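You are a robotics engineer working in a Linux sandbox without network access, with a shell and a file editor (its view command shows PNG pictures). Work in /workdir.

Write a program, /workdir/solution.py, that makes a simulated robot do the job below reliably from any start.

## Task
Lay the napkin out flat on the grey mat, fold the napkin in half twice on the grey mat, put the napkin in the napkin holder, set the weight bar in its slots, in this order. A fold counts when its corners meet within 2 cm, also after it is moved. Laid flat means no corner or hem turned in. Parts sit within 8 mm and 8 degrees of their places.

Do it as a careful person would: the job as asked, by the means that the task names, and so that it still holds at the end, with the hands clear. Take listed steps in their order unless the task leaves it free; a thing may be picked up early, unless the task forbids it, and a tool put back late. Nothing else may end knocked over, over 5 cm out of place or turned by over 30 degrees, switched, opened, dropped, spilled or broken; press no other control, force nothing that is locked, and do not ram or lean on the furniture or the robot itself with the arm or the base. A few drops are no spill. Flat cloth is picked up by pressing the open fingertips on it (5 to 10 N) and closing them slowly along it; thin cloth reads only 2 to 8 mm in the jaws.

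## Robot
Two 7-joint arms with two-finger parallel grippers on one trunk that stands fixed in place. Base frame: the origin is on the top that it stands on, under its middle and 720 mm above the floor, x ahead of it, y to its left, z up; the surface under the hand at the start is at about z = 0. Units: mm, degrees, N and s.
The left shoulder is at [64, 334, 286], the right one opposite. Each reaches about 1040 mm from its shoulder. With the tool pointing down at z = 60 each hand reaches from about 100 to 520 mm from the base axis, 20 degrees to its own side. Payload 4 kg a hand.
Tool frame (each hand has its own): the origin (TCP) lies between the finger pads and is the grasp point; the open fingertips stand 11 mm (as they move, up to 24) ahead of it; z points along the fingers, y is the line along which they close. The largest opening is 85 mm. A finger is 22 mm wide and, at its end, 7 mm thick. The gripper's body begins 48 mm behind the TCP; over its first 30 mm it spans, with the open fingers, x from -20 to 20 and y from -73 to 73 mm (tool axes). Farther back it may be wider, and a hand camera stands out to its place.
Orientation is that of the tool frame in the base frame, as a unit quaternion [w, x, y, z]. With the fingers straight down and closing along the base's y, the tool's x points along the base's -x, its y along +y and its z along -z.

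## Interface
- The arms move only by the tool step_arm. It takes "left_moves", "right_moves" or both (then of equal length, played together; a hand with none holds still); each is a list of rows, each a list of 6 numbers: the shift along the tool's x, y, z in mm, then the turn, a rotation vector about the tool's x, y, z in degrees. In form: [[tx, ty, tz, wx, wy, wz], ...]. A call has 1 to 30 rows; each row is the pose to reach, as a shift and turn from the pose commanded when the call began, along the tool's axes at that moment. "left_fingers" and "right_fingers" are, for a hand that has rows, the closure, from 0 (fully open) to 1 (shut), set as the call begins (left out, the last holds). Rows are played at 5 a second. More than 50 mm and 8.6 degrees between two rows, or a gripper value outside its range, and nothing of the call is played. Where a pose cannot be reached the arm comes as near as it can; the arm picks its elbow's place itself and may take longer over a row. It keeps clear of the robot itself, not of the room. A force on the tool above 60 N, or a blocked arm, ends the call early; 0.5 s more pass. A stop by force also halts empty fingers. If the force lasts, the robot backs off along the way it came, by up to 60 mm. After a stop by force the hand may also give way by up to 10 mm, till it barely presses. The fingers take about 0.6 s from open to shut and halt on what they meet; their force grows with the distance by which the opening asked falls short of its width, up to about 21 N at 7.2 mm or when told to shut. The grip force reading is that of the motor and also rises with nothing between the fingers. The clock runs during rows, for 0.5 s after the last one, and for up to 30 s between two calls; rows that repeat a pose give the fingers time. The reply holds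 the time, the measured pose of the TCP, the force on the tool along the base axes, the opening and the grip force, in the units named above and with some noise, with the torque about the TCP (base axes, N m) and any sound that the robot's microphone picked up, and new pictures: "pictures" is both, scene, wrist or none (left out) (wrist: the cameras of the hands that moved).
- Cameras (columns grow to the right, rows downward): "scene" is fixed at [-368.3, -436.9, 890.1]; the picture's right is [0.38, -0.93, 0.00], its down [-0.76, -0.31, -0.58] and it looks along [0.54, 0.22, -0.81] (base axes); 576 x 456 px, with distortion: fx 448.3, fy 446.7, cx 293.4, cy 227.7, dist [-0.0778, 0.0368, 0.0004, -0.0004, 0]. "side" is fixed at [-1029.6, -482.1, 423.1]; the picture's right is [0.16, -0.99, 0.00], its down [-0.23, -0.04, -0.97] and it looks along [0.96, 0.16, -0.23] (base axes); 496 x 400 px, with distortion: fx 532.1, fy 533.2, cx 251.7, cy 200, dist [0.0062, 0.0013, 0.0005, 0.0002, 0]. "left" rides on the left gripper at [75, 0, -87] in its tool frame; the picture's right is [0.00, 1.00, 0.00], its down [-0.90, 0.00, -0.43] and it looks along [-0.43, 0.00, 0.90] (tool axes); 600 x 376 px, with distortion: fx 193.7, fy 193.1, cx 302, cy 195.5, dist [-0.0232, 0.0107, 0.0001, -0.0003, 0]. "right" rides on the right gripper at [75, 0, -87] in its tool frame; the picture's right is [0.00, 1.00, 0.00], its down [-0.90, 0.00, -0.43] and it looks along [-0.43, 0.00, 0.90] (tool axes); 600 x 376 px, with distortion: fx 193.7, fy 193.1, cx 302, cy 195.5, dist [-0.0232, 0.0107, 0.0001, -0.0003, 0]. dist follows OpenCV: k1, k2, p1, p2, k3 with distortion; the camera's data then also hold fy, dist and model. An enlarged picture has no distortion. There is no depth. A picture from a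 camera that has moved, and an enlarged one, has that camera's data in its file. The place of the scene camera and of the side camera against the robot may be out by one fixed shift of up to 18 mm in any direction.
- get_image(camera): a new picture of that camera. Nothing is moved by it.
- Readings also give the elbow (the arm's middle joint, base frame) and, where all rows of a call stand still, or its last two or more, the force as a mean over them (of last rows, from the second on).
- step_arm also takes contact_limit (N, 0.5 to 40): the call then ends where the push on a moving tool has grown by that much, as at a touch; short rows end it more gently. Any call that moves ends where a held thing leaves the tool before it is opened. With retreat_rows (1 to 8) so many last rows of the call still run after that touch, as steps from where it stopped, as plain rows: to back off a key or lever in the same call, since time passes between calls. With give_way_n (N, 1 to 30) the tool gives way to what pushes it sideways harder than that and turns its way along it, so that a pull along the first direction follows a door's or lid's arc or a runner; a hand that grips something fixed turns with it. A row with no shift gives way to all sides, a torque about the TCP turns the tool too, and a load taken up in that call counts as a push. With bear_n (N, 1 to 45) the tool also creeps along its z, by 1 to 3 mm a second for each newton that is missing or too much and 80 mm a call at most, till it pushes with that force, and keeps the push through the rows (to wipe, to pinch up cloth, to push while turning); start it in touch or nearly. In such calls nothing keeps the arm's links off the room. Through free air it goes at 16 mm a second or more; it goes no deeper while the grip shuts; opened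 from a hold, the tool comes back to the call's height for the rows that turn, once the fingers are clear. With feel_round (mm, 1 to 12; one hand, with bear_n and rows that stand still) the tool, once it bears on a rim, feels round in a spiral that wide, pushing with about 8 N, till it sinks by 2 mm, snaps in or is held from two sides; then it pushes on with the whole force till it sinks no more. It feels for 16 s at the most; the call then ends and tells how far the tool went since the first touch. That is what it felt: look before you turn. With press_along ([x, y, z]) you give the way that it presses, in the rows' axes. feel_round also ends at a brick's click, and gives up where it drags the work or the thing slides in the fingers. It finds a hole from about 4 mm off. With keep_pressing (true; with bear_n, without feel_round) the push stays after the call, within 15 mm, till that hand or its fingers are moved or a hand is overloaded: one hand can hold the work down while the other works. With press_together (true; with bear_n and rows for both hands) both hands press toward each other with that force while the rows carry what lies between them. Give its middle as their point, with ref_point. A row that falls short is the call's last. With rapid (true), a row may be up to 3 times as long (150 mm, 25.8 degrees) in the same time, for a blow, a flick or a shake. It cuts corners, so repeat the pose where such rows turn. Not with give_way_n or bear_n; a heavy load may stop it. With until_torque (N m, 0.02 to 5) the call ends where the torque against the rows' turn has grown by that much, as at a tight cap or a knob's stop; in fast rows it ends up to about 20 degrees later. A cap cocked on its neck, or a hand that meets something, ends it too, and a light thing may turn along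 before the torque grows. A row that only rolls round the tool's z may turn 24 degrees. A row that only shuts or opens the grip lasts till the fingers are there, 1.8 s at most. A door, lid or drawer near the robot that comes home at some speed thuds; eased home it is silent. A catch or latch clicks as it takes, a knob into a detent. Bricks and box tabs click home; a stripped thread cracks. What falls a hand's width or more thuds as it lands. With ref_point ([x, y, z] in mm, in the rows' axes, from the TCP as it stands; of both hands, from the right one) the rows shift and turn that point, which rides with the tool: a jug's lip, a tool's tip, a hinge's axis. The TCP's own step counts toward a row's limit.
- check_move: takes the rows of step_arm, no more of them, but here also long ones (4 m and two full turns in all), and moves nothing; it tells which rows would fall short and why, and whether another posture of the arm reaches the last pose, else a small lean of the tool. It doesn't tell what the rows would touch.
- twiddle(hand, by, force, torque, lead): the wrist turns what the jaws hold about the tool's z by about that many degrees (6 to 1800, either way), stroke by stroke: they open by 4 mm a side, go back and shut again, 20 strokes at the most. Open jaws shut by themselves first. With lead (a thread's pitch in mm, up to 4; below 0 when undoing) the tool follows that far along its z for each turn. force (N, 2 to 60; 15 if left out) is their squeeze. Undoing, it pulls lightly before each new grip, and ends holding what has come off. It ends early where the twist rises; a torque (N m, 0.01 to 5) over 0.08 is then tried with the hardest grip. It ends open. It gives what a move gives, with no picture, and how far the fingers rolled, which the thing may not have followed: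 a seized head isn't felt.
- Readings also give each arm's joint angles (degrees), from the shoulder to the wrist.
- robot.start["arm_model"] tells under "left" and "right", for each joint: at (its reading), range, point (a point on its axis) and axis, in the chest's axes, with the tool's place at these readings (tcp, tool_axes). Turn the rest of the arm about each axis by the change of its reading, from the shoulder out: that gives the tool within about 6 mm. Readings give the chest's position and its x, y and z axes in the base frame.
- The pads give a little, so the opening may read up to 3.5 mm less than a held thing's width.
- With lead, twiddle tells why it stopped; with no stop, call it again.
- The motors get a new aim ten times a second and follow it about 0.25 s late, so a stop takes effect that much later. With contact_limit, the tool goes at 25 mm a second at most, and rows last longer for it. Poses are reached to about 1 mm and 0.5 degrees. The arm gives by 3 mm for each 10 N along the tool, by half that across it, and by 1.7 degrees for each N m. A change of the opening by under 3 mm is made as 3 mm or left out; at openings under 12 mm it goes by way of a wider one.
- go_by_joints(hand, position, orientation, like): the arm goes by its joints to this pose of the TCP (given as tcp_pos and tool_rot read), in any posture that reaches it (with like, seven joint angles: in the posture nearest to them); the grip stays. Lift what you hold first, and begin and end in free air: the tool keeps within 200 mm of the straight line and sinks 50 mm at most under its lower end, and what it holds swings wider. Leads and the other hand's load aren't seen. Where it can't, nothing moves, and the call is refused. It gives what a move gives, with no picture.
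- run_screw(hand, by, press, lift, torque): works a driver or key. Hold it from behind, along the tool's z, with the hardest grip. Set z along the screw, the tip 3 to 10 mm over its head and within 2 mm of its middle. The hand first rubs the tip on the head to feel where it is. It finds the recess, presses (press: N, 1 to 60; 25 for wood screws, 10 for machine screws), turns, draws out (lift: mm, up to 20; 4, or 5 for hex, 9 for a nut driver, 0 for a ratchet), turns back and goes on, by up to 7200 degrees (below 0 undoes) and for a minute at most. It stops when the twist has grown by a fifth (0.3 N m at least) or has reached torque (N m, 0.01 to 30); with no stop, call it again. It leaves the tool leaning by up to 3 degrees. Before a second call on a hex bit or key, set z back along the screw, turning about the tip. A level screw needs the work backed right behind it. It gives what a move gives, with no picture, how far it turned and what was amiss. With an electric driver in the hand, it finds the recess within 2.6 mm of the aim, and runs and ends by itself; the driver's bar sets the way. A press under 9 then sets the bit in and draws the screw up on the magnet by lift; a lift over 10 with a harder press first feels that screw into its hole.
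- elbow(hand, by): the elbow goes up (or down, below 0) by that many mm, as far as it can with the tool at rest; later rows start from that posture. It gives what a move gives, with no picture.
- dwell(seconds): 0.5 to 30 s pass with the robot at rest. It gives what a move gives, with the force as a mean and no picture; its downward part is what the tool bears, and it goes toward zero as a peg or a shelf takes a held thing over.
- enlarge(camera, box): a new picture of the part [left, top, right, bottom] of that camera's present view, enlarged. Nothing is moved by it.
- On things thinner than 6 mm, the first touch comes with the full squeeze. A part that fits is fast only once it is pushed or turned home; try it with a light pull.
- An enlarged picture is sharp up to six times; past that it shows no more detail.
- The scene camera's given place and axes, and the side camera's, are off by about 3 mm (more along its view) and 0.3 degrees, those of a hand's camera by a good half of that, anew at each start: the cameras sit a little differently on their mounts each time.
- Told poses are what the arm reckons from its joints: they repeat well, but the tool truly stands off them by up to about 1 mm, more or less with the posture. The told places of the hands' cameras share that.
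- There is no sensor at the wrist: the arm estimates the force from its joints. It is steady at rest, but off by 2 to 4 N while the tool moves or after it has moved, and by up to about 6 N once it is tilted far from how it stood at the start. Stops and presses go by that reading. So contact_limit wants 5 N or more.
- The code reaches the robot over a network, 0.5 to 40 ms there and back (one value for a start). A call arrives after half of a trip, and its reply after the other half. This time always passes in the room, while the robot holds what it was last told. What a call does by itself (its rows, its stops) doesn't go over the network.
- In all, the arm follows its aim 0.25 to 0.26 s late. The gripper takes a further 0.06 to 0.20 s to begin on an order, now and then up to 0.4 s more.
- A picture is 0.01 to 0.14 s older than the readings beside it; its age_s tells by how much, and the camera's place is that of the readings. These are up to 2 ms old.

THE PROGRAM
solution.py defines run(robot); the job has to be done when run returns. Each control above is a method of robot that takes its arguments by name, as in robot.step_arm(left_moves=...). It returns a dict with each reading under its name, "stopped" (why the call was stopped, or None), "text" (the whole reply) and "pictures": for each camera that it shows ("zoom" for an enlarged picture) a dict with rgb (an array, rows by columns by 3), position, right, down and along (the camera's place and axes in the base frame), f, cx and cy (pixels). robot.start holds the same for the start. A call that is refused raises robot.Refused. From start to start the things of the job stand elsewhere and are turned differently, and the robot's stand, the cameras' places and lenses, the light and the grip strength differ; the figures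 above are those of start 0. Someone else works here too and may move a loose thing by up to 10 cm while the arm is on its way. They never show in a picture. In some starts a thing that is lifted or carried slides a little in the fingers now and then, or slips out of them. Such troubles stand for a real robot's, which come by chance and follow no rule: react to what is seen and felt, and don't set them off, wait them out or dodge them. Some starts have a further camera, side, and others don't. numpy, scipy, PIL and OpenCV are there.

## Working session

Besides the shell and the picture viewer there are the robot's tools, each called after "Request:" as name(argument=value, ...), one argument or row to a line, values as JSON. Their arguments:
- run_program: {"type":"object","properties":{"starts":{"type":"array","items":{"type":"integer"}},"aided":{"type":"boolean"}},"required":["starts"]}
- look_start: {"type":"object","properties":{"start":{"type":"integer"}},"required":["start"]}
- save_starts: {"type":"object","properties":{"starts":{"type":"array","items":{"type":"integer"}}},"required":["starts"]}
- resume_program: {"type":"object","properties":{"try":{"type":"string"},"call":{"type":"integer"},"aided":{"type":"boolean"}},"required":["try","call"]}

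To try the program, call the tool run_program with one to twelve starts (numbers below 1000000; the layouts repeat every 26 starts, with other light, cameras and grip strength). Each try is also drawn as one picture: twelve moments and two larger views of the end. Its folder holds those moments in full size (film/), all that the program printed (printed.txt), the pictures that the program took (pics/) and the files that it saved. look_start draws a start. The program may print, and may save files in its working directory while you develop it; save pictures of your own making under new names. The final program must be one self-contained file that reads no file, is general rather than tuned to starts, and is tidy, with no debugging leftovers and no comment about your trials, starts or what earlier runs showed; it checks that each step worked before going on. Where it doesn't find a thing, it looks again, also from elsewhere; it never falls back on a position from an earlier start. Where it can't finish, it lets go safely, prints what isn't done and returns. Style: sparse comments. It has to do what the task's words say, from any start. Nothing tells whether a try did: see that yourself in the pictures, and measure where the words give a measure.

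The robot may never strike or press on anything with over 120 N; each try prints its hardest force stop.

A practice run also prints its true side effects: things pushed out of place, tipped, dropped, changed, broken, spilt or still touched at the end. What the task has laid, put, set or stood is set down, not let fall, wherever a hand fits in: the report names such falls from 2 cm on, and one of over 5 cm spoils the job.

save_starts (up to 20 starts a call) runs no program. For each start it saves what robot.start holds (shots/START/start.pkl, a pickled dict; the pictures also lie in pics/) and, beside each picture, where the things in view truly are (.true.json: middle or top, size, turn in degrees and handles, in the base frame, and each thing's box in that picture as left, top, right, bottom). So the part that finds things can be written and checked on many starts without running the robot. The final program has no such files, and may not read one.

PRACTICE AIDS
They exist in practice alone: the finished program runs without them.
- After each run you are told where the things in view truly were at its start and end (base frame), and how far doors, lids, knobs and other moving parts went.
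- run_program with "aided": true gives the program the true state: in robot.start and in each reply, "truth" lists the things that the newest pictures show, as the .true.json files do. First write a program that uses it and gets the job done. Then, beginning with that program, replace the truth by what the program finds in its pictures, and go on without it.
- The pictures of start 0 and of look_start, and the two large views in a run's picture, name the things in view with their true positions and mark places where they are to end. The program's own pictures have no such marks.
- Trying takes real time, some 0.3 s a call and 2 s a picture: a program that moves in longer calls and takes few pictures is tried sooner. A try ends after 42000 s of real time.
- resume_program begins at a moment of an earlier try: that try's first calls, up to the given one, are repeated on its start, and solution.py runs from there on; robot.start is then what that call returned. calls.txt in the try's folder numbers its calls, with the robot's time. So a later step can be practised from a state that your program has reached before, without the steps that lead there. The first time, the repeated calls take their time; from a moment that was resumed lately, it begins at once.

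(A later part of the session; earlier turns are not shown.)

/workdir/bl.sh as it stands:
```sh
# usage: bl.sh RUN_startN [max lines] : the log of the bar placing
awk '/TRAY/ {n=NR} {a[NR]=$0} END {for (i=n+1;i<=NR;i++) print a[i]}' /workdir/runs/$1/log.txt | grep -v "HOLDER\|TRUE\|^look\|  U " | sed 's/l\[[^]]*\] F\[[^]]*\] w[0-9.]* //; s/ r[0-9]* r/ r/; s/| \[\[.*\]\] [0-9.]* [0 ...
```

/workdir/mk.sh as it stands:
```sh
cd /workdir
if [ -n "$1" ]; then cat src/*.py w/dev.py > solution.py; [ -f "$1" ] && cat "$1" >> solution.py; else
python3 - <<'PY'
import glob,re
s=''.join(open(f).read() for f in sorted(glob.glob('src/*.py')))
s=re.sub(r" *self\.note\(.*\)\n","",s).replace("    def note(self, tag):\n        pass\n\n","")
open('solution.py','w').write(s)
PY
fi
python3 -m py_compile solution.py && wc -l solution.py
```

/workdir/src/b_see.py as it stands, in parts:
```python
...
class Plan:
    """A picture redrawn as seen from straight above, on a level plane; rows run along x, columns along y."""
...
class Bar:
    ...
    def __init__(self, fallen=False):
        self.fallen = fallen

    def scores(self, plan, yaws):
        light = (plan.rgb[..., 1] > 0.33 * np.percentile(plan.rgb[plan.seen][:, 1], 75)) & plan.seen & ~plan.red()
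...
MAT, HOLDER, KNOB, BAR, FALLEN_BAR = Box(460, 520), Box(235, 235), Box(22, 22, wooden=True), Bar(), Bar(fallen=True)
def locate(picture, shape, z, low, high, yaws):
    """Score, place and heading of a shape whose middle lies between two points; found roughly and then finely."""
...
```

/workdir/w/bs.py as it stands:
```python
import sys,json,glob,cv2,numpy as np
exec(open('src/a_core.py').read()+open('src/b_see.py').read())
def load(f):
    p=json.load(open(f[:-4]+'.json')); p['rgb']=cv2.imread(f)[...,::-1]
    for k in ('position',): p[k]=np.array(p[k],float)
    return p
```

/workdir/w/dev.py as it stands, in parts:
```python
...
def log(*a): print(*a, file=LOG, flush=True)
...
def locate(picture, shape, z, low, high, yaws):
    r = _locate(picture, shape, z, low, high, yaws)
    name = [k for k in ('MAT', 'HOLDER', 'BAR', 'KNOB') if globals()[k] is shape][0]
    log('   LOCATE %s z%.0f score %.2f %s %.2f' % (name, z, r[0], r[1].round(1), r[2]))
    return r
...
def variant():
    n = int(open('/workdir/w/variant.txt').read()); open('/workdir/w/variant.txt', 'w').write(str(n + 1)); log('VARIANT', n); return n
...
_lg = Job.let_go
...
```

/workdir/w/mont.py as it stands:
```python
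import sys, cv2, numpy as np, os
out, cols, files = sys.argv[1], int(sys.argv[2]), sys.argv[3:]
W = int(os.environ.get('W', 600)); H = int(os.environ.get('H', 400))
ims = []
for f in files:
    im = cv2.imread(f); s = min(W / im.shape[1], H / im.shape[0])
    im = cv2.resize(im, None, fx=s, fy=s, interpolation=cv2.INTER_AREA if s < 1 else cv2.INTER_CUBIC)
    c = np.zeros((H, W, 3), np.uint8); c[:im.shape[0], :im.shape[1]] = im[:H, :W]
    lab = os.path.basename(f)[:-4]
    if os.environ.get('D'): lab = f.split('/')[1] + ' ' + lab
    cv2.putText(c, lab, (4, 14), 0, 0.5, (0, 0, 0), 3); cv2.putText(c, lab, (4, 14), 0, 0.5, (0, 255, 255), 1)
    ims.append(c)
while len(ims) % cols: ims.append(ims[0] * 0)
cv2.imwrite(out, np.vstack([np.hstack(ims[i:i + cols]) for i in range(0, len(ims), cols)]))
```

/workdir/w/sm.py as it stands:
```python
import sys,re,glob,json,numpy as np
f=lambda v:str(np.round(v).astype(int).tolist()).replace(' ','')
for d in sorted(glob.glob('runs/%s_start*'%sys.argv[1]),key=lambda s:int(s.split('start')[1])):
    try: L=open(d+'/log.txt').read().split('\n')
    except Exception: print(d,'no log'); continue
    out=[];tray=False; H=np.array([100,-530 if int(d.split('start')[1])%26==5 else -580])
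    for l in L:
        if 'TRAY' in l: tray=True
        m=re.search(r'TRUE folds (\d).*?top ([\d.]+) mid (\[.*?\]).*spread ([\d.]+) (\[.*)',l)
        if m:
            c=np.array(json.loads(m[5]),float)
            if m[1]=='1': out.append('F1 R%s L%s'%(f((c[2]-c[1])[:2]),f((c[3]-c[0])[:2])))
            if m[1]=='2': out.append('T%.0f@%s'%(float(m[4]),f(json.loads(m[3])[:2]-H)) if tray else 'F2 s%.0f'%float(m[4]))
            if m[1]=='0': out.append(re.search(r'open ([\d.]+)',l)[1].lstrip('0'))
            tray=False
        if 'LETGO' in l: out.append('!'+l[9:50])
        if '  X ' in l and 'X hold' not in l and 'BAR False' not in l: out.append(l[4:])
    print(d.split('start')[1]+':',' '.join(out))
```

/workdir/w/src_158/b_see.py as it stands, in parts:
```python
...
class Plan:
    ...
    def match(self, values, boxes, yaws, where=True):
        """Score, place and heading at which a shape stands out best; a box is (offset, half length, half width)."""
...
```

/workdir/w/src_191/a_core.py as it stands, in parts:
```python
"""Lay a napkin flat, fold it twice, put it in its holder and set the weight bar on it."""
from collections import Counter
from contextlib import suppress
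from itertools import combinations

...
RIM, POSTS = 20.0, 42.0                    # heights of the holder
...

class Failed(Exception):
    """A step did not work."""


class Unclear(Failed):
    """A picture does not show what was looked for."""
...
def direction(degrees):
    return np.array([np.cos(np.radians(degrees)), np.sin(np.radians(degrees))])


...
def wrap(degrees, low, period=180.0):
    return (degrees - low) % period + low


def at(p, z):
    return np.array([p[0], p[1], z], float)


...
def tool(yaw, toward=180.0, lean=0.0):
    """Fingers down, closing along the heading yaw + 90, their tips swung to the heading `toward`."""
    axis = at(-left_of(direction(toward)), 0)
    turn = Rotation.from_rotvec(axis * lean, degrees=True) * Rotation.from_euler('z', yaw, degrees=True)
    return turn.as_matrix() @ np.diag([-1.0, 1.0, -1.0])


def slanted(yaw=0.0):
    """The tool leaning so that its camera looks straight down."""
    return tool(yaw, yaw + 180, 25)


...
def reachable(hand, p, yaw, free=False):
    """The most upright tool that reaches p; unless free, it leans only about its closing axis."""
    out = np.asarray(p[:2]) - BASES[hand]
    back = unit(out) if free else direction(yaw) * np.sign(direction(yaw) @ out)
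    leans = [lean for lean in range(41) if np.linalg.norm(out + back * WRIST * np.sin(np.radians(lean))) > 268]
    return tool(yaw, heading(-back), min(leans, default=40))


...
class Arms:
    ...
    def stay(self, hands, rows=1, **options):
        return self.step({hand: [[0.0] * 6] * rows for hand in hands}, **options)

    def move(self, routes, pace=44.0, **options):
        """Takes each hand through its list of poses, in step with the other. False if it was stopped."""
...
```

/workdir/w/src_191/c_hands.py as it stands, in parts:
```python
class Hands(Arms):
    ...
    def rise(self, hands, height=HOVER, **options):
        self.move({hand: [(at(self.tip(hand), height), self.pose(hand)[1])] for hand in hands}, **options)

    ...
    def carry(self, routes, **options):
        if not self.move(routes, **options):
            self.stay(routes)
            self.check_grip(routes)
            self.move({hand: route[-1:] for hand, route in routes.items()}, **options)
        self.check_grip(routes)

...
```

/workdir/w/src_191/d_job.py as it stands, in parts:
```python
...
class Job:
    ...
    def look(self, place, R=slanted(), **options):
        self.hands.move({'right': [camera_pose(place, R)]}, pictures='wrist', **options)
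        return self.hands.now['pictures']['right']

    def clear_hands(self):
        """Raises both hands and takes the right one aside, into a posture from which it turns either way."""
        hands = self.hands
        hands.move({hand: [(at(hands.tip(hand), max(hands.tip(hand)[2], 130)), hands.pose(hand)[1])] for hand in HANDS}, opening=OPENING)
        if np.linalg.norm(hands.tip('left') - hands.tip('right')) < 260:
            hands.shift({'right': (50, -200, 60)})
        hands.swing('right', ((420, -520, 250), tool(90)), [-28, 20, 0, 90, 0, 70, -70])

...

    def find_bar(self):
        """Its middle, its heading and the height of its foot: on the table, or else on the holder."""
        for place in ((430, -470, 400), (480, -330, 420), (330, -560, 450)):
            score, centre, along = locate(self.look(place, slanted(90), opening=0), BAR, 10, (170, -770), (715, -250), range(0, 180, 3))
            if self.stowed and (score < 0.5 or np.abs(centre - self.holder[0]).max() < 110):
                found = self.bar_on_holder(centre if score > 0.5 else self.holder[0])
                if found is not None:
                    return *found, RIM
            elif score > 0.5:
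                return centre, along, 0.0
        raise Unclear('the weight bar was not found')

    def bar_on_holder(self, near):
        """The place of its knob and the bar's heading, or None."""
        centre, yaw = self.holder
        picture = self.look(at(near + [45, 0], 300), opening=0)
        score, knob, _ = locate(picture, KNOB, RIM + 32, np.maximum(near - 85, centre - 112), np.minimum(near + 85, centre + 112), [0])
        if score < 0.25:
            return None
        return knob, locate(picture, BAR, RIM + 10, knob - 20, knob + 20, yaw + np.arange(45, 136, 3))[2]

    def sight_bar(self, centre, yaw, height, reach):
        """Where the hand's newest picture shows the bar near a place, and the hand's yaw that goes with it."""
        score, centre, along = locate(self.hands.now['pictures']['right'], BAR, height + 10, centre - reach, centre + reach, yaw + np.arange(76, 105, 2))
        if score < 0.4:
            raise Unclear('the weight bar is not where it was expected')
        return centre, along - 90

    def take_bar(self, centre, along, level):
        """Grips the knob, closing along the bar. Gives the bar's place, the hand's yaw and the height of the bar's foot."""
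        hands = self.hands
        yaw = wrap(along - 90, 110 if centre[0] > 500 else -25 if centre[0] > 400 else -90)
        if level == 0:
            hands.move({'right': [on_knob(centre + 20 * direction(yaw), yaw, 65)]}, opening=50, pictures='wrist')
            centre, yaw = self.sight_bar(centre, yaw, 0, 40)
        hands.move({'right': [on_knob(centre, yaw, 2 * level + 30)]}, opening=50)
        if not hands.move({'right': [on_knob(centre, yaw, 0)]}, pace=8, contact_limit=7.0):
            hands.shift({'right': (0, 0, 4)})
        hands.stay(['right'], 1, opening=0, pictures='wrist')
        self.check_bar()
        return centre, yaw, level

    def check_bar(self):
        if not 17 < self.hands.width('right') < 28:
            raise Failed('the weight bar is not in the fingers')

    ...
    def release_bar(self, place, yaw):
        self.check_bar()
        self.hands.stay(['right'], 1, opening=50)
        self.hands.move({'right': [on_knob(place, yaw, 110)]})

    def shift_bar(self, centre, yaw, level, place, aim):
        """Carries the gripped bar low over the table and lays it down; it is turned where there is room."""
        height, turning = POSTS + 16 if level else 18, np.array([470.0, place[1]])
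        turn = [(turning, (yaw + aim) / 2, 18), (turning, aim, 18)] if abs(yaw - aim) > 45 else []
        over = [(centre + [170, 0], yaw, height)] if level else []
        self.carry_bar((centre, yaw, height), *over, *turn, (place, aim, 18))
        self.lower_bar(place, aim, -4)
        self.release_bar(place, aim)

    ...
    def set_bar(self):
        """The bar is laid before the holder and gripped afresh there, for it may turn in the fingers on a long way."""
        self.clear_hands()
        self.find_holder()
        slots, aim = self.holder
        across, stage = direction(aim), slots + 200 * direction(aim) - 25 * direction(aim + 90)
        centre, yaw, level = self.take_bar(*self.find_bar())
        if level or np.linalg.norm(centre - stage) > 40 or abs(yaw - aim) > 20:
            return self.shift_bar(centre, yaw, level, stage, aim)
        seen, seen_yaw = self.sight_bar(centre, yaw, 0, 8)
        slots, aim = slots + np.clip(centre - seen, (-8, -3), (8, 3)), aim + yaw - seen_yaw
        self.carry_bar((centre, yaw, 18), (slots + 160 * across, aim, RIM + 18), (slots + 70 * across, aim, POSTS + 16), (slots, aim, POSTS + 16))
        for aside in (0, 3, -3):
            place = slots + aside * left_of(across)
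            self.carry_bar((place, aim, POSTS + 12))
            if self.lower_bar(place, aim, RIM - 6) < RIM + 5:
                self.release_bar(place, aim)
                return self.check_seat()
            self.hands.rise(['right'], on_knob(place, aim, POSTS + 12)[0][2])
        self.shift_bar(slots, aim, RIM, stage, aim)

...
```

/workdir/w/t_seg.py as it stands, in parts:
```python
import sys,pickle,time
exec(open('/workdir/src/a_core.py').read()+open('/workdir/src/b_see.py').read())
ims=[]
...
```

```bash
cd /workdir && python3 - <<'PY'
import glob,re,numpy as np
far=[];near=[];held=[]
for run in (167,181,185,186,187,191):
    for d in glob.glob('/workdir/runs/%d_start*'%run):
        try: L=open(d+'/log.txt').read().split('\n')
        except: continue
        for a,b in zip(L,L[1:]):
            m=re.search(r'LOCATE BAR z10 score ([\d.]+)',b)
            if m:
                (far if a.startswith('look') else held if a.startswith('take_bar:1 ') else near).append(float(m[1]))
for v in (far,near,held): v=sorted(v); print(len(v),[x for x in v if x>.44][:25], v[:5])
PY
python3 - <<'PY'
p='/workdir/src/d_job.py'; s=open(p).read()
old=s[s.index("    def find_bar(self):"):s.index("    def bar_on_holder(self, near):")]
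new='''    def find_bar(self):
        """Its middle, its heading and the height of its foot: on the table, or else on the holder."""
        for shape, place in product((BAR, FALLEN_BAR), ((430, -470, 400), (480, -330, 420), (330, -560, 450))):
            picture = self.look(place, slanted(90), opening=0)
            score, centre, along = locate(picture, shape, shape.height, (170, -770), (715, -250), range(0, shape.period, 3))
            if self.stowed and (score < 0.55 or np.abs(centre - self.holder[0]).max() < 110):
                found = self.bar_on_holder(centre if score > 0.55 else self.holder[0])
                if found is not None:
                    return *found, RIM
            elif score > 0.55:
                return centre, along, 0.0
        raise Unclear('the weight bar was not found')

'''
s=s.replace(old,new)
old=s[s.index("    def sight_bar(self"):s.index("    def take_bar(self")]
new='''    def sight_bar(self, centre, yaw, reach, least=0.4, shape=BAR):
        """Where the hand's newest picture shows the bar near a place, and the hand's yaw that goes with it."""
        headings = [yaw + turn + side for turn in range(76, 105, 2) for side in range(0, shape.period, 180)]
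        score, centre, along = locate(self.hands.now['pictures']['right'], shape, shape.height, centre - reach, centre + reach, headings)
        if score < least:
            raise Unclear('the weight bar is not where it was expected')
        return centre, along - 90

    def right_bar(self, centre, yaw):
        """Stands a bar that lies on its side on its feet again."""
        hands = self.hands
        centre, across = self.sight_bar(centre, yaw, 30, 0.55, FALLEN_BAR)
        knob, yaw = centre - 19 * direction(across), wrap(across, yaw - 90)
        R = tool(yaw, across, 40) if direction(across) @ direction(yaw) < 0 else reachable('right', knob, yaw)
        rolled = Rotation.from_rotvec(55 * at(direction(across + 90), 0), degrees=True).as_matrix() @ R
        place = ROOM + 130 * rolled[:2, 2]

        def route(*stations):
            return {'right': [(at(p, z) + 5 * R[:, 2], R) for p, z, R in stations]}
        hands.move(route((knob, 55, R)), opening=50)
        hands.move(route((knob, 13, R)), pace=8, contact_limit=7.0)
        hands.stay(['right'], 1, opening=0)
        self.check_bar()
        hands.carry(route((knob, 32, R), (place, 32, rolled), (place, 28, rolled)), pace=20)
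        hands.stay(['right'], 1, opening=50)
        raise Failed('the weight bar had fallen over')

'''
s=s.replace(old,new)
s=s.replace('''            centre, yaw = self.sight_bar(centre, yaw, 0, 40)
''','''            try:
                centre, yaw = self.sight_bar(centre, yaw, 40, 0.55)
            except Unclear:
                self.right_bar(centre, yaw)
''')
s=s.replace("self.sight_bar(centre, yaw, 0, 8)","self.sight_bar(centre, yaw, 8)")
s=s.replace("np.array([470.0, place[1]])","np.array([ROOM[0], place[1]])")
open(p,'w').write(s)
p='/workdir/src/a_core.py'; s=open(p).read()
s=s.replace("from itertools import combinations","from itertools import combinations, product")
s=s.replace("\n\n\nclass Failed","\nROOM = np.array([470.0, -570.0])           # where the bar can be turned\n\n\nclass Failed")
open(p,'w').write(s)
p='/workdir/src/b_see.py'; s=open(p).read()
s=s.replace("        self.fallen = fallen\n","        self.fallen = fallen\n        self.height, self.period = (19, 360) if fallen else (10, 180)\n")
open(p,'w').write(s)
p='/workdir/w/dev.py'; s=open(p).read()
s=s.replace("('MAT', 'HOLDER', 'BAR', 'KNOB')","('MAT', 'HOLDER', 'BAR', 'KNOB', 'FALLEN_BAR')")
open(p,'w').write(s)
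PY
cat > w/e19.py <<'PY'

def run(robot):
    job = Job(robot); hands = job.hands; V = variant(); rng = np.random.default_rng(V)
    def state():
        job.look((430, -520, 420), slanted(90), opening=0)
        return [(np.round(t['centre']).astype(int).tolist(), t['yaw'], t['tilt']) for t in hands.now['truth'] if t['name'] == 'weight bar']
    def grab():
        for i in range(4):
            try:
                job.clear_hands(); return job.take_bar(*job.find_bar())
            except (Failed, robot.Refused) as e:
                log('  X !', str(e)[-22:])
                with suppress(Failed, robot.Refused): _lg(job)
                log('  X', str(state()).replace(' ', ''))
    for k in range(4):
        got = grab()
        if not got: break
        centre, yaw, level = got
        if k == 3: job.release_bar(centre, yaw); break
        try:
            x = [rng.uniform(250, 320), rng.uniform(250, 620), rng.uniform(250, 300)][k]
            place = np.array([x, rng.uniform(-620, -520)]); aim = (180 if x > 500 else 0) + rng.uniform(-8, 8) + (rng.uniform(0, 120) if 400 < x < 500 else 0)
            job.shift_bar(centre, yaw, 0, ROOM, aim)
            side = 1 if (V + k) % 2 else -1
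            a, b = (-15, 58) if side > 0 else (50, -23)
            P = lambda p, z, l: (at(p, z) + 5 * tool(aim, aim + 180, l)[:, 2], tool(aim, aim + 180, l))
            if side < 0 and x < 330: place = np.array([max(x, 290), -610])
            if side > 0 and 380 < x < 500: place[0] = 400
            hands.move({'right': [P(ROOM, 70, min(a, 35)), P(ROOM, 26, min(a, 35))]}, opening=50, pace=20); hands.stay(['right'], 1, opening=0)
            if side < 0: b = -38; place[0] = max(place[0], 370) if x < 500 else min(place[0], 460)
            hands.move({'right': [P(ROOM, 34, min(a, 35)), P(place, 34, b), P(place, 22, b)]}, pace=20); hands.stay(['right'], 2, opening=50); hands.rise(['right'], 130)
        except (Failed, robot.Refused) as e:
            log('  X setup', str(e)[-22:])
            with suppress(Failed, robot.Refused): _lg(job)
        job.clear_hands()
        log('  X |LAID', str(state()).replace(' ', ''))
PY
echo 0 > w/variant.txt; sh mk.sh w/e19.py
```

```text
366 [0.46, 0.46, 0.47, 0.48, 0.48, 0.49, 0.5, 0.5, 0.51, 0.52, 0.53, 0.53, 0.61, 0.62, 0.64, 0.64, 0.65, 0.66, 0.67, 0.67, 0.67, 0.67, 0.69, 0.69, 0.69] [0.25, 0.25, 0.26, 0.26, 0.27]
242 [0.54, 0.68, 0.73, 0.74, 0.74, 0.75, 0.76, 0.76, 0.77, 0.78, 0.78, 0.78, 0.78, 0.79, 0.79, 0.8, 0.8, 0.81, 0.82, 0.83, 0.83, 0.83, 0.84, 0.84, 0.84] [0.17, 0.26, 0.27, 0.28, 0.54]
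64 [0.53, 0.55, 0.63, 0.64, 0.7, 0.71, 0.72, 0.76, 0.76, 0.77, 0.78, 0.78, 0.78, 0.78, 0.8, 0.8, 0.8, 0.81, 0.82, 0.82, 0.83, 0.83, 0.84, 0.84, 0.85] [0.53, 0.55, 0.63, 0.64, 0.7]
1480 solution.py
```

Request:
run_program(
  starts=[0,1,2,3,5,7],
  aided=true,
)

```text
start 0: the program ran to its end; ended at 290 s after 124 calls; force stops 0; side effects: none; picture: runs/192_start0/film.png
truly, at the start (base frame, mm): napkin middle [184.0, -89.0, 10.0], its own corners [[99.0, 96.0, 8.0], [20.0, -163.0, 1.0], [156.0, -241.0, 4.0], [326.0, 29.0, 2.0]], 57% lying open; grey mat top [182.0, -180.0, 0.0], turned -90.0 degrees; napkin holder top [100.0, -580.0, 4.0], turned -90.0 degrees; weight bar middle [299.0, -519.0, 17.0], turned -112.0 degrees
truly, at the end (base frame, mm): napkin middle [184.0, -89.0, 10.0], its own corners [[99.0, 96.0, 8.0], [20.0, -163.0, 1.0], [156.0, -241.0, 4.0], [326.0, 29.0, 2.0]], 57% lying open; grey mat top [182.0, -180.0, 0.0], turned -90.0 degrees; napkin holder top [100.0, -580.0, 4.0], turned -90.0 degrees; weight bar middle [382.0, -564.0, 17.0], turned -95.0 degrees; napkin holder middle [100.0, -580.0, 21.0], turned -90.0 degrees; fittings case leaflet middle [404.0, -480.0, -172.0], turned -90.0 degrees

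start 1: the program ran to its end; ended at 289 s after 124 calls; force stops 0; side effects: none; picture: runs/192_start1/film.png
truly, at the start (base frame, mm): napkin middle [239.0, -159.0, 11.0], its own corners [[129.0, 10.0, 8.0], [87.0, -256.0, 1.0], [210.0, -273.0, 13.0], [341.0, -21.0, 1.0]], 53% lying open; grey mat top [182.0, -180.0, 0.0], turned -90.0 degrees; napkin holder top [100.0, -580.0, 4.0], turned -90.0 degrees; weight bar middle [267.0, -630.0, 17.0], turned 90.0 degrees; napkin holder middle [100.0, -580.0, 21.0], turned -90.0 degrees
truly, at the end (base frame, mm): napkin middle [239.0, -159.0, 11.0], its own corners [[129.0, 10.0, 8.0], [87.0, -256.0, 1.0], [210.0, -273.0, 13.0], [341.0, -21.0, 1.0]], 53% lying open; grey mat top [182.0, -180.0, 0.0], turned -90.0 degrees; napkin holder top [100.0, -580.0, 4.0], turned -90.0 degrees; weight bar middle [486.0, -568.0, 17.0], turned 97.0 degrees; fittings case leaflet middle [404.0, -480.0, -172.0], turned -90.0 degrees; napkin holder middle [100.0, -580.0, 21.0], turned -90.0 degrees

start 2: the program ran to its end; ended at 261 s after 121 calls; force stops 0; side effects: none; picture: runs/192_start2/film.png
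truly, at the start (base frame, mm): napkin middle [209.0, -63.0, 10.0], its own corners [[65.0, 79.0, 1.0], [72.0, -196.0, 1.0], [211.0, -198.0, 12.0], [352.0, 112.0, 24.0]], 56% lying open; grey mat top [182.0, -180.0, 0.0], turned -90.0 degrees; napkin holder top [100.0, -580.0, 4.0], turned -90.0 degrees; weight bar middle [273.0, -563.0, 17.0], turned -83.0 degrees; napkin holder middle [100.0, -580.0, 21.0], turned -90.0 degrees
truly, at the end (base frame, mm): napkin middle [209.0, -63.0, 10.0], its own corners [[65.0, 79.0, 1.0], [72.0, -196.0, 1.0], [211.0, -198.0, 12.0], [352.0, 112.0, 24.0]], 56% lying open; grey mat top [182.0, -180.0, 0.0], turned -90.0 degrees; napkin holder top [100.0, -580.0, 4.0], turned -90.0 degrees; weight bar middle [473.0, -571.0, 17.0], turned -83.0 degrees; fittings case leaflet middle [404.0, -480.0, -172.0], turned -90.0 degrees; napkin holder middle [100.0, -580.0, 21.0], turned -90.0 degrees

start 3: the program ran to its end; ended at 249 s after 111 calls; force stops 0; side effects: none; picture: runs/192_start3/film.png
truly, at the start (base frame, mm): napkin middle [221.0, -142.0, 11.0], its own corners [[81.0, -4.0, 1.0], [103.0, -277.0, 1.0], [221.0, -274.0, 2.0], [278.0, 8.0, 2.0]], 53% lying open; napkin holder top [100.0, -580.0, 4.0], turned -90.0 degrees; weight bar middle [293.0, -529.0, 17.0], turned -82.0 degrees
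truly, at the end (base frame, mm): napkin middle [221.0, -142.0, 11.0], its own corners [[81.0, -4.0, 1.0], [103.0, -277.0, 1.0], [221.0, -274.0, 2.0], [278.0, 8.0, 2.0]], 53% lying open; grey mat top [182.0, -180.0, 0.0], turned -90.0 degrees; napkin holder top [100.0, -580.0, 4.0], turned -90.0 degrees; weight bar middle [383.0, -572.0, 17.0], turned -91.0 degrees; napkin holder middle [100.0, -580.0, 21.0], turned -90.0 degrees; fittings case leaflet middle [404.0, -480.0, -172.0], turned -90.0 degrees

start 5: the program ran to its end; ended at 183 s after 73 calls; force stops 0; side effects: none; picture: runs/192_start5/film.png
truly, at the start (base frame, mm): napkin middle [235.0, -65.0, 12.0], its own corners [[85.0, 71.0, 14.0], [97.0, -201.0, 1.0], [256.0, -192.0, 2.0], [367.0, 108.0, 3.0]], 56% lying open; grey mat top [182.0, -130.0, 0.0], turned -90.0 degrees; napkin holder top [100.0, -530.0, 4.0], turned -90.0 degrees; weight bar middle [296.0, -474.0, 17.0], turned -77.0 degrees; napkin holder middle [100.0, -530.0, 21.0], turned -90.0 degrees
truly, at the end (base frame, mm): napkin middle [235.0, -65.0, 12.0], its own corners [[85.0, 71.0, 14.0], [97.0, -201.0, 1.0], [256.0, -192.0, 2.0], [367.0, 108.0, 3.0]], 56% lying open; grey mat top [182.0, -130.0, 0.0], turned -90.0 degrees; napkin holder top [100.0, -530.0, 4.0], turned -90.0 degrees; weight bar middle [488.0, -572.0, 13.0], turned -95.0 degrees; napkin holder middle [100.0, -530.0, 21.0], turned -90.0 degrees

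start 7: the program ran to its end; ended at 200 s after 91 calls; force stops 0; side effects: none; picture: runs/192_start7/film.png
truly, at the start (base frame, mm): napkin middle [267.0, -108.0, 11.0], its own corners [[80.0, -24.0, 1.0], [197.0, -272.0, 1.0], [341.0, -230.0, 4.0], [317.0, 104.0, 4.0]], 58% lying open; grey mat top [182.0, -180.0, 0.0], turned -90.0 degrees; napkin holder top [100.0, -580.0, 4.0], turned -90.0 degrees; weight bar middle [271.0, -450.0, 17.0], turned -79.0 degrees
truly, at the end (base frame, mm): napkin middle [267.0, -108.0, 11.0], its own corners [[80.0, -24.0, 1.0], [197.0, -272.0, 1.0], [341.0, -230.0, 4.0], [317.0, 104.0, 4.0]], 58% lying open; grey mat top [182.0, -180.0, 0.0], turned -90.0 degrees; napkin holder top [100.0, -580.0, 4.0], turned -90.0 degrees; weight bar middle [383.0, -578.0, 17.0], turned 97.0 degrees; napkin holder middle [100.0, -580.0, 21.0], turned -90.0 degrees; fittings case leaflet middle [404.0, -480.0, -172.0], turned -90.0 degrees
```

```bash
cd /workdir && cat > w/fb.py <<'PY'
import glob,re,sys
for d in sorted(glob.glob('runs/%s_start*'%sys.argv[1])):
    o=[]
    L=open(d+'/log.txt').read().split('\n')
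    for a,l in zip(L,L[1:]):
        m=re.search(r'LOCATE (BAR|FALLEN_BAR) z\d+ score 0([\d.]+)',l)
        if m: o.append((m[1][0] if a.startswith('look') else m[1][0].lower())+m[2])
        if '  X ' in l: o.append(l[4:].replace('|','\n   '))
    print(d[-2:],' '.join(o))
PY
python3 w/fb.py 192
```

```text
t0 B.77 b.94 
   LAID [([363,-610,13],-85.0,95)] B.35 B.32 B.33 F.90 b.34 f.93 !  is not in the fingers [([268,-607,13],-85.0,95)] B.44 B.37 B.44 F.86 b.37 f.96 ! ht bar had fallen over [([390,-575,17],-85.0,0)] B.76 b.80 
   LAID [([399,-562,13],15.0,95)] B.38 B.38 B.28 F.91 b.42 f.91 ! ht bar had fallen over [([466,-555,17],15.0,0)] B.91 b.95 
   LAID [([365,-609,14],-95.0,90)] B.34 B.33 B.30 F.97 b.35 f.96 ! ht bar had fallen over [([383,-561,17],-95.0,0)] B.82 b.85
t1 B.88 b.87 
   LAID [([310,-592,13],83.0,95)] B.38 B.35 B.37 F.91 b.35 f.96 ! ht bar had fallen over [([483,-573,17],84.0,0)] B.81 b.88 
   LAID [([400,-619,13],176.0,95)] B.50 B.54 B.32 F.90 b.44 f.95 !  is not in the fingers [([382,-670,13],176.0,95)] B.39 B.44 B.49 F.86 b.46 f.94 ! ht bar had fallen over [([465,-661,17],176.0,0)] B.85 b.89 
   LAID [([304,-529,13],96.0,95)] B.38 B.40 B.34 F.92 b.37 f.89 ! ht bar had fallen over [([486,-569,17],97.0,0)] B.81 b.81
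t2 B.82 b.89 !  is not in the fingers [([362,-569,17],-83.0,0)] B.82 b.85 
   LAID [([260,-562,13],-96.0,95)] B.39 B.35 B.40 F.95 b.46 f.90 ! ht bar had fallen over [([485,-573,17],-95.0,0)] B.87 b.95 
   LAID [([421,-551,13],-49.0,95)] B.37 B.43 B.28 F.93 b.41 f.88 ! ht bar had fallen over [([403,-628,17],-49.0,0)] B.87 b.88 
   LAID [([284,-545,13],-83.0,95)] B.36 B.40 B.32 F.91 b.35 f.93 ! ht bar had fallen over [([473,-571,17],-83.0,0)] B.68 b.87
t3 B.72 b.95 
   LAID [([362,-610,13],-88.0,95)] B.34 B.31 B.33 F.88 b.38 f.95 ! ht bar had fallen over [([383,-572,17],-88.0,0)] B.69 b.87 
   LAID [([325,-592,13],-88.0,95)] B.38 B.37 B.30 F.89 b.41 f.91 ! ht bar had fallen over [([477,-572,17],-87.0,0)] B.85 b.91 
   LAID [([363,-611,13],-91.0,95)] B.38 B.30 B.34 F.93 b.35 f.96 ! ht bar had fallen over [([383,-569,17],-91.0,0)] B.71 b.85
t5 B.81 b.93 
   LAID [([292,-524,13],-93.0,95)] B.38 B.33 B.23 F.90 b.49 f.94 ! the fingers are empty [([386,-538,13],-92.0,95)] B.33 B.30 B.24 F.87 b.36 f.95 ! the fingers are empty [([488,-572,13],-95.0,95)] B.30 B.30 B.30 F.93 b.38 f.94 ! s now the measured one [([488,-572,13],-95.0,95)] B.30 B.30 B.28 F.94 b.35 f.95 !  is not in the fingers [([488,-572,13],-95.0,95)]
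t7 B.90 b.88 setup the fingers are empty 
   LAID [([394,-524,17],-83.0,0)] B.80 b.87 
   LAID [([542,-533,14],92.0,90)] B.32 B.32 B.37 F.95 b.31 f.94 ! ht bar had fallen over [([453,-571,17],91.0,0)] B.80 b.80 
   LAID [([366,-611,13],98.0,95)] B.36 B.33 B.31 F.91 b.29 f.95 ! ht bar had fallen over [([384,-582,17],97.0,0)] B.80 b.87
```

```bash
cd /workdir && grep -n "right_bar\|X !\|FALLEN\|TEXT" runs/192_start5/log.txt | sed -e 's/ l\[[^r]*r\[/ r[/' -e 's/|.*STOP/STOP/' -e 's/|.*//' | cut -c1-200 | tail -32; grep "right_bar" runs/192_start0/log.txt | sed -e 's/ l\[[^r]*r\[/ r[/' -e 's/|.*STOP/STOP/' -e 's/|.*//' | head -8
```

```text
33:   LOCATE FALLEN_BAR z19 score 0.90 [ 297.  -513.4] 267.00
36:   LOCATE FALLEN_BAR z19 score 0.94 [ 290.8 -515.6] 266.75
37:right_bar:2      t63.6 r60 r[306,-517,51] F[-1,0,-2] w50.4 
38:right_bar:6      t65.8 r62 r[306,-516,9] F[0,0,-2] w50.4 
39:right_bar:1      t67.0 r63 r[307,-516,9] F[0,0,-1] w24.0 
40:right_bar:13     t69.0 r65 r[437,-553,27] F[-2,1,0] w0.0 STOP  9 (right hand): the held thing left the tool; the commanded pose is now the measured one
41:right_bar:1      t69.8 r65 r[437,-553,27] F[-1,2,-1] w0.0 
42:  X ! the fingers are empty
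56:   LOCATE FALLEN_BAR z19 score 0.87 [ 388.6 -527. ] 268.00
59:   LOCATE FALLEN_BAR z19 score 0.95 [ 384.4 -528. ] 267.75
60:right_bar:2      t101.0 r97 r[400,-528,51] F[0,1,-2] w50.4 
61:right_bar:6      t103.3 r99 r[401,-529,8] F[-1,2,-2] w50.4 
62:right_bar:1      t104.4 r100 r[400,-529,8] F[0,2,-1] w24.0 
63:right_bar:10     t107.5 r103 r[506,-572,28] F[-2,2,-1] w0.0 STOP  10 (right hand): the held thing left the tool; the commanded pose is now the measured one
64:right_bar:1      t108.2 r104 r[506,-572,28] F[-2,1,-1] w0.0 
65:  X ! the fingers are empty
79:   LOCATE FALLEN_BAR z19 score 0.93 [ 480.6 -554.6] 264.75
82:   LOCATE FALLEN_BAR z19 score 0.94 [ 478.4 -556.8] 264.75
83:right_bar:2      t142.6 r137 r[482,-557,54] F[1,2,-1] w50.4 STOP  2 (right hand): the arm was blocked (hand on something outside); the commanded pose is now the 
84:  X ! s now the measured one
98:   LOCATE FALLEN_BAR z19 score 0.94 [ 479.8 -554.2] 264.75
101:   LOCATE FALLEN_BAR z19 score 0.95 [ 478.  -557.6] 264.75
102:right_bar:2      t175.5 r171 r[494,-558,51] F[0,1,-2] w50.4 
103:right_bar:6      t176.9 r172 r[498,-560,44] F[0,2,-1] w50.4 STOP  4 (right hand): the arm was blocked; the commanded pose is now the measured one
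104:right_bar:1      t178.2 r173 r[498,-560,44] F[0,1,0] w0.0 
105:  X !  is not in the fingers
right_bar:4      t64.6 r64 r[354,-601,50] F[2,0,1] w50.4 
right_bar:6      t66.8 r66 r[353,-602,8] F[0,0,2] w50.4 
right_bar:1      t68.1 r66 r[353,-602,8] F[0,0,2] w0.0 
right_bar:4      t101.4 r99 r[258,-610,50] F[1,-1,1] w49.9 
right_bar:6      t103.8 r100 r[257,-612,8] F[2,0,1] w49.9 
right_bar:1      t104.9 r101 r[257,-612,8] F[1,0,2] w24.8 
right_bar:10     t107.5 r104 r[361,-578,28] F[1,0,3] w24.8 
right_bar:1      t109.0 r105 r[361,-578,27] F[1,0,0] w49.9 
```

```bash
cd /workdir && python3 - <<'PY'
p='/workdir/src/d_job.py'; s=open(p).read()
s=s.replace("R = tool(yaw, across, 40) if direction(across)","R = slanted(yaw) if direction(across)")
s=s.replace("self.sight_bar(centre, yaw, 40, 0.55)","self.sight_bar(centre, yaw, 40, 0.6)")
s=s.replace('''            return self.shift_bar(centre, yaw, level, stage, aim)
''','''            self.shift_bar(centre, yaw, level, stage, aim)
            self.tidied = level == 0
            return
''')
open(p,'w').write(s)
PY
sh mk.sh dev; grep -n " 403.1 s" runs/191_start148/calls.txt; grep -n " 438.1 s" runs/191_start151/calls.txt
cat > w/e20.py <<'PY'

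_init = Job.__init__
def init_(self, robot):
    _init(self, robot); self.folds = 2; self.parked = self.stowed = self.tidied = True; self.stripes = {'left': 34, 'right': 34}
Job.__init__ = init_
PY
sh mk.sh w/e20.py
```

```text
1446 solution.py
199:199 403.1 s step_arm
200:200 403.1 s get_image
220:220 438.1 s step_arm
221:221 438.1 s get_image
1451 solution.py
```

Request:
resume_program(
  try="191_start151",
  call=220,
  aided=true,
)

```text
start 151: the program ran to its end; ended at 897 s after 225 calls; force stops 0; side effects: none; picture: runs/193_start151/film.png
truly, at the start (base frame, mm): napkin middle [215.0, -169.0, 11.0], its own corners [[146.0, 22.0, 1.0], [54.0, -237.0, 1.0], [178.0, -331.0, 14.0], [307.0, -50.0, 4.0]], 51% lying open; grey mat top [182.0, -180.0, 0.0], turned -90.0 degrees; napkin holder top [100.0, -580.0, 4.0], turned -90.0 degrees; weight bar middle [275.0, -540.0, 17.0], turned -88.0 degrees; napkin holder middle [100.0, -580.0, 21.0], turned -90.0 degrees
truly, at the end (base frame, mm): napkin middle [98.0, -579.0, 8.0], its own corners [[184.0, -669.0, 5.0], [194.0, -671.0, 5.0], [198.0, -653.0, 8.0], [184.0, -669.0, 6.0]], 25% lying open; grey mat top [182.0, -180.0, 0.0], turned -90.0 degrees; napkin holder top [99.0, -578.0, 4.0], turned -90.0 degrees; weight bar middle [100.0, -580.0, 35.0], turned 90.0 degrees; napkin holder middle [99.0, -578.0, 21.0], turned -90.0 degrees
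```

```bash
cd /workdir && python3 w/sm.py 193; python3 w/fb.py 193; ls runs/193_start151/*.png | head -30; D=1 W=330 H=300 python3 w/mont.py w/m0.png 4 $(ls runs/193_start151/s*.png | head -8)
```

```text
151: T22@[-1,0] !the fingers are empty !the weight bar had fallen over BAR True [100.0,-580.0,35.0] 90.0 0
51 B.20 b.69 BAR False [301.0,-604.0,17.0] -90.0 0 hold [3.9,-0.5] B.96 b.85 b.86 BAR False [297.0,-604.0,17.0] -87.0 0 hold [3.9,0.5] B.96 b.91 b.88 BAR False [298.0,-605.0,17.0] -86.0 0 hold [3.9,0.9] B.96 b.93 b.87 BAR False [297.0,-604.0,17.0] -87.0 0 hold [3.5,0.1] B.96 b.92 b.88 BAR False [298.0,-603.0,17.0] -85.0 0 hold [4.3,0.1] B.85 b.88 b.87 B.41 B.41 B.35 b.37 f.96 B.88 b.88 BAR False [296.0,-603.0,17.0] 91.0 0 hold [4.3,-0.7] B.97 b.88 b.88 BAR False [298.0,-603.0,17.0] 95.0 0 hold [3.9,0.3] B.93 b.91 b.86 BAR False [296.0,-602.0,17.0] 92.0 0 hold [4.3,-0.1] B.89 b.88 b.84 b.46 b.48 BAR True [100.0,-580.0,35.0] 90.0 0 hold [3.3,-0.1]
runs/193_start151/film.png
runs/193_start151/s01_tray.png
runs/193_start151/s02_up.png
runs/193_start151/s03_letgo.png
runs/193_start151/s04_letgo.png
```

View /workdir/w/m0.png

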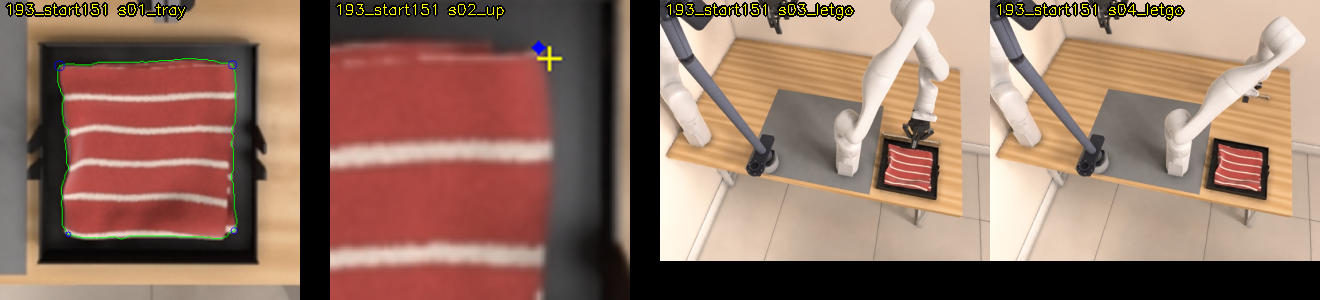

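```bash
cd /workdir && sed -e 's/ l\[[^r]*r\[/ r[/' -e 's/|.*STOP/STOP/' -e 's/|.*//' -e 's/ r[0-9]* r/ r/' runs/193_start151/log.txt | cut -c1-100 > /tmp/l.txt; grep -n "X BAR" /tmp/l.txt | head -3; awk 'NR>=33 && NR<=66' /tmp/l.txt; tail -22 /tmp/l.txt
```

```text
21:  X BAR False [301.0,-604.0,17.0] -90.0 0
56:  X BAR False [297.0,-604.0,17.0] -87.0 0
87:  X BAR False [298.0,-605.0,17.0] -86.0 0
look:12          t493.9 r[430,-448,267] F[-1,0,-1] w0.0 
   LOCATE BAR z10 score 0.96 [ 299.8 -607. ] 89.50
take_bar:12      t498.3 r[315,-608,81] F[0,0,-1] w50.5 
   LOCATE BAR z10 score 0.85 [ 299.6 -600. ] 89.50
take_bar:1       t499.4 r[296,-599,45] F[0,-1,-2] w50.5 
take_bar:4       t501.1 r[296,-600,16] F[0,-1,-1] w50.5 
take_bar:1       t502.2 r[296,-601,16] F[0,-1,-1] w24.8 
   LOCATE BAR z10 score 0.86 [ 300.2 -595.8] 89.50
carry_bar:10     t505.0 r[92,-582,74] F[1,0,-2] w24.8 
carry_bar:1      t505.8 r[92,-583,70] F[0,-1,-2] w24.8 
lower_bar:9      t507.9 r[93,-583,46] F[2,0,1] w25.1 STOP  8 (right hand): the force on the tool cha
rise:1           t508.6 r[92,-582,69] F[0,-1,-3] w25.1 
carry_bar:1      t509.3 r[93,-580,70] F[0,-1,-2] w25.1 
lower_bar:9      t511.2 r[92,-580,49] F[0,-1,-2] w25.1 STOP  7 (right hand): the force on the tool c
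rise:1           t511.9 r[92,-579,70] F[0,0,-3] w25.1 
carry_bar:1      t512.7 r[92,-586,70] F[-1,0,-2] w25.1 
lower_bar:8      t514.6 r[92,-585,45] F[0,-1,1] w25.7 STOP  7 (right hand): the force on the tool ch
rise:1           t515.4 r[91,-585,70] F[0,-1,-3] w25.1 
carry_bar:10     t518.0 r[292,-604,33] F[-1,-1,-1] w25.1 
lower_bar:5      t519.9 r[293,-604,15] F[-1,-1,0] w24.8 STOP  5 (right hand): the force on the tool 
release_bar:1    t521.0 r[293,-604,15] F[-1,-1,0] w49.6 
release_bar:3    t522.3 r[292,-605,126] F[0,0,-2] w49.9 
sb_:1            t523.1 r[292,-604,126] F[0,0,-2] w49.6 
  X BAR False [297.0,-604.0,17.0] -87.0 0
  X hold [3.9,0.5]
clear_hands:1    t524.3 r[292,-605,130] F[0,0,-2] w85.2 
swing right [-30.7, 15.7, -3.5, 94.3, 1.0, 70.2, -62.9] 529.1
look:12          t532.0 r[190,-569,267] F[1,-1,-2] w0.0 
   LOCATE HOLDER z20 score 0.56 [  97.1 -578.9] 0.00
look:3           t533.8 r[118,-579,167] F[1,0,-1] w0.0 
   LOCATE HOLDER z20 score 0.44 [  96.1 -579.9] 0.00
look:12          t537.4 r[431,-448,267] F[-1,1,-1] w0.0 
   LOCATE BAR z10 score 0.96 [ 296.6 -607. ] 92.50
take_bar:12      t542.7 r[314,-606,81] F[-1,-1,-1] w50.8 
look:3           t874.3 r[117,-577,168] F[0,-1,0] w0.0 
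   LOCATE HOLDER z20 score 0.45 [  95.7 -577.9] 0.00
look:12          t877.7 r[431,-449,268] F[0,0,-1] w0.0 
   LOCATE BAR z10 score 0.89 [ 294.6 -605.4] 91.50
take_bar:12      t882.1 r[311,-606,81] F[0,0,-1] w49.6 
   LOCATE BAR z10 score 0.88 [ 295.2 -598.4] 91.75
take_bar:1       t883.2 r[292,-599,46] F[1,0,-2] w49.6 
take_bar:4       t885.0 r[291,-598,16] F[0,-2,-1] w49.6 
take_bar:1       t886.1 r[291,-598,16] F[0,-1,0] w24.8 
   LOCATE BAR z10 score 0.84 [ 295.  -592.2] 91.50
carry_bar:10     t889.0 r[91,-581,74] F[1,-1,-2] w24.8 
carry_bar:1      t889.7 r[92,-581,69] F[0,0,-1] w24.8 
lower_bar:8      t892.1 r[93,-581,34] F[1,-1,-1] w24.8 STOP  8 (right hand): the force on the tool c
release_bar:1    t893.2 r[92,-581,34] F[0,-1,-1] w49.9 
release_bar:3    t894.5 r[93,-582,127] F[0,-1,-1] w49.9 
look:2           t895.9 r[162,-578,167] F[0,-1,-1] w0.0 
   LOCATE KNOB z52 score 0.47 [  97.8 -580.2] 0.00
   LOCATE BAR z30 score 0.46 [ 111.6 -578.8] 80.75
   LOCATE BAR z30 score 0.48 [  98.7 -579.3] 88.50
sb_:1            t897.4 r[162,-578,167] F[0,-1,-2] w0.0 
  X BAR True [100.0,-580.0,35.0] 90.0 0
  X hold [3.3,-0.1]
```

```bash
cd /workdir && cat > w/st.py <<'PY'
import glob,re,sys,json,numpy as np
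for run in sys.argv[1:]:
    for d in sorted(glob.glob('/workdir/runs/%s_start*'%run),key=lambda s:int(s.split('start')[1])):
        try: L=open(d+'/log.txt').read().split('\n')
        except: continue
        ev=[];true=None;hold=''
        for a,l in zip(L,L[1:]):
            m=re.match(r'lower_bar:\d+ .* r\[(-?\d+),(-?\d+),(\d+)\]',l)
            if m and int(m[1])<150: ev.append(m[3])
            m=re.search(r'X BAR (\w+) (\[.*\]) ([-\d.]+)',l)
            if m: true=np.array(json.loads(m[2]))[:2]; ty=float(m[3])
            m=re.search(r'LOCATE BAR z10 score [\d.]+ \[ *([-\d.]+) +([-\d.]+) *\] ([-\d.]+)',l)
            if m and a.startswith('take_bar:1 ') and true is not None: ev.append('b[%.0f,%.0f,%.1f]'%(*(true-[float(m[1]),float(m[2])]),(ty-float(m[3])+90)%180-90))
            if 'X hold' in l: hold=l[9:]
        print(d.split('start')[1]+':',' '.join(ev),'h'+hold,end=' | ')
    print()
PY
python3 w/st.py 181 185 187 191 193
```

```text
83: b[1,-5,0.5] 35 h[2.1,-0.5] | 88: b[2,5,-0.2] 34 h[2.3,3.1] | 89: b[-1,5,0.0] 34 h[-1.7,2.3] | 90: 34 h[0.7,1.1] | 91: b[0,2,-0.2] 34 h[1.5,1.1] | 92: b[2,-2,0.5] 33 h[0.7,-2.9] | 93: b[2,0,0.5] 34 h[1.1,0.3] | 94: b[-1,-1,0.0] 33 h[1.1,-0.9] | 95:  h | 96: b[1,1,0.0] 34 h[1.1,0.3] | 97:  h | 98: b[-2,-2,0.5] 33 h[1.1,-0.9] | 
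112: b[1,2,0.0] 34 h[0.3,1.5] | 113: b[1,1,0.8] 33 h[2.3,1.1] | 114: b[-1,-1,0.5] 32 h[-1.7,3.5] | 115: b[-0,2,-0.5] 34 h[-0.5,1.1] | 116: b[2,-2,0.5] 33 h[1.1,-1.7] | 117: b[2,6,0.5] 34 h[2.3,2.7] | 118: b[1,-0,0.5] 34 h[1.1,-0.1] | 119: b[-0,-0,0.8] b[10,-7,1.5] 34 h[0.3,-0.5] | 120: b[-0,-2,-0.2] 34 h[1.9,-0.9] | 121: b[0,-1,0.5] 34 h[-0.1,-0.9] | 122: b[1,4,0.0] 34 h[0.3,3.1] | 123: b[0,1,0.0] 32 h[-0.1,0.3] | 
136: b[1,3,-0.2] 34 h[1.5,1.1] | 137: b[1,5,0.5] 39 h[1.1,2.3] | 138: b[4,-1,0.5] 33 h[5.1,-0.9] | 139: b[1,-4,0.5] 57 50 52 b[2,-4,0.8] 45 33 h[3.5,1.5] | 140: b[-2,-0,0.0] 33 h[-0.9,0.3] | 141: b[-0,3,0.0] 33 h[2.3,0.3] | 142: b[-2,-0,0.5] 34 h[-0.5,0.3] | 143: b[1,1,-0.5] 32 h[1.9,1.9] | 
144: b[1,1,0.0] 33 h[2.3,1.1] | 145: b[0,1,0.0] 34 h[2.3,1.5] | 146: b[-0,-2,-0.2] 32 h[-0.9,1.1] | 147: b[1,1,0.0] 34 h[2.3,1.1] | 148: b[1,-5,-0.5] b[1,-3,-0.5] h[4.3,-0.5] | 149: b[-2,-3,-0.5] 36 h[-2.1,-1.7] | 150: b[1,-2,-0.5] 34 h[0.3,-1.7] | 151: b[-0,-9,0.5] h[3.9,0.5] | 152: b[2,0,0.8] 34 h[1.1,-0.5] | 153: b[-2,-6,0.0] 35 h[-2.5,-1.7] | 154: b[3,5,-0.2] 33 h[1.9,2.3] | 155: b[-3,-4,0.0] 33 h[-4.5,1.1] | 
151: b[1,-8,0.5] 46 49 45 b[1,-9,0.5] 46 48 46 b[1,-10,0.5] 46 49 45 b[1,-10,0.8] 46 49 47 b[2,-10,1.0] b[1,-10,1.0] 48 48 45 b[2,-12,0.0] 47 49 45 b[1,-10,0.5] 34 h[3.3,-0.1] | 
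```

```bash
cd /workdir; python3 - <<'PY'
exec(open('w/bs.py').read())
tiles=[]
for d in ('191_start151','187_start139','191_start155','191_start148','191_start152','187_start138'):
    fs=[f for f in sorted(glob.glob('runs/%s/pics/*right.png'%d)) if np.linalg.norm(np.array(json.load(open(f[:-4]+'.json'))['position'])-[100,-580,300])<9]
    p=load(fs[-1]); c=np.array([100,-580])
    P=Plan(p,c-150,c+150,42,0.75); im=np.clip(P.rgb,0,255).astype(np.uint8); im[200,::3]=(0,255,0)
    tiles.append(im[::-1,::-1,::-1])
cv2.imwrite('w/m0.png',np.vstack([np.hstack(tiles[i:i+3]) for i in (0,3)]))
PY
```

```text
(no output)
```

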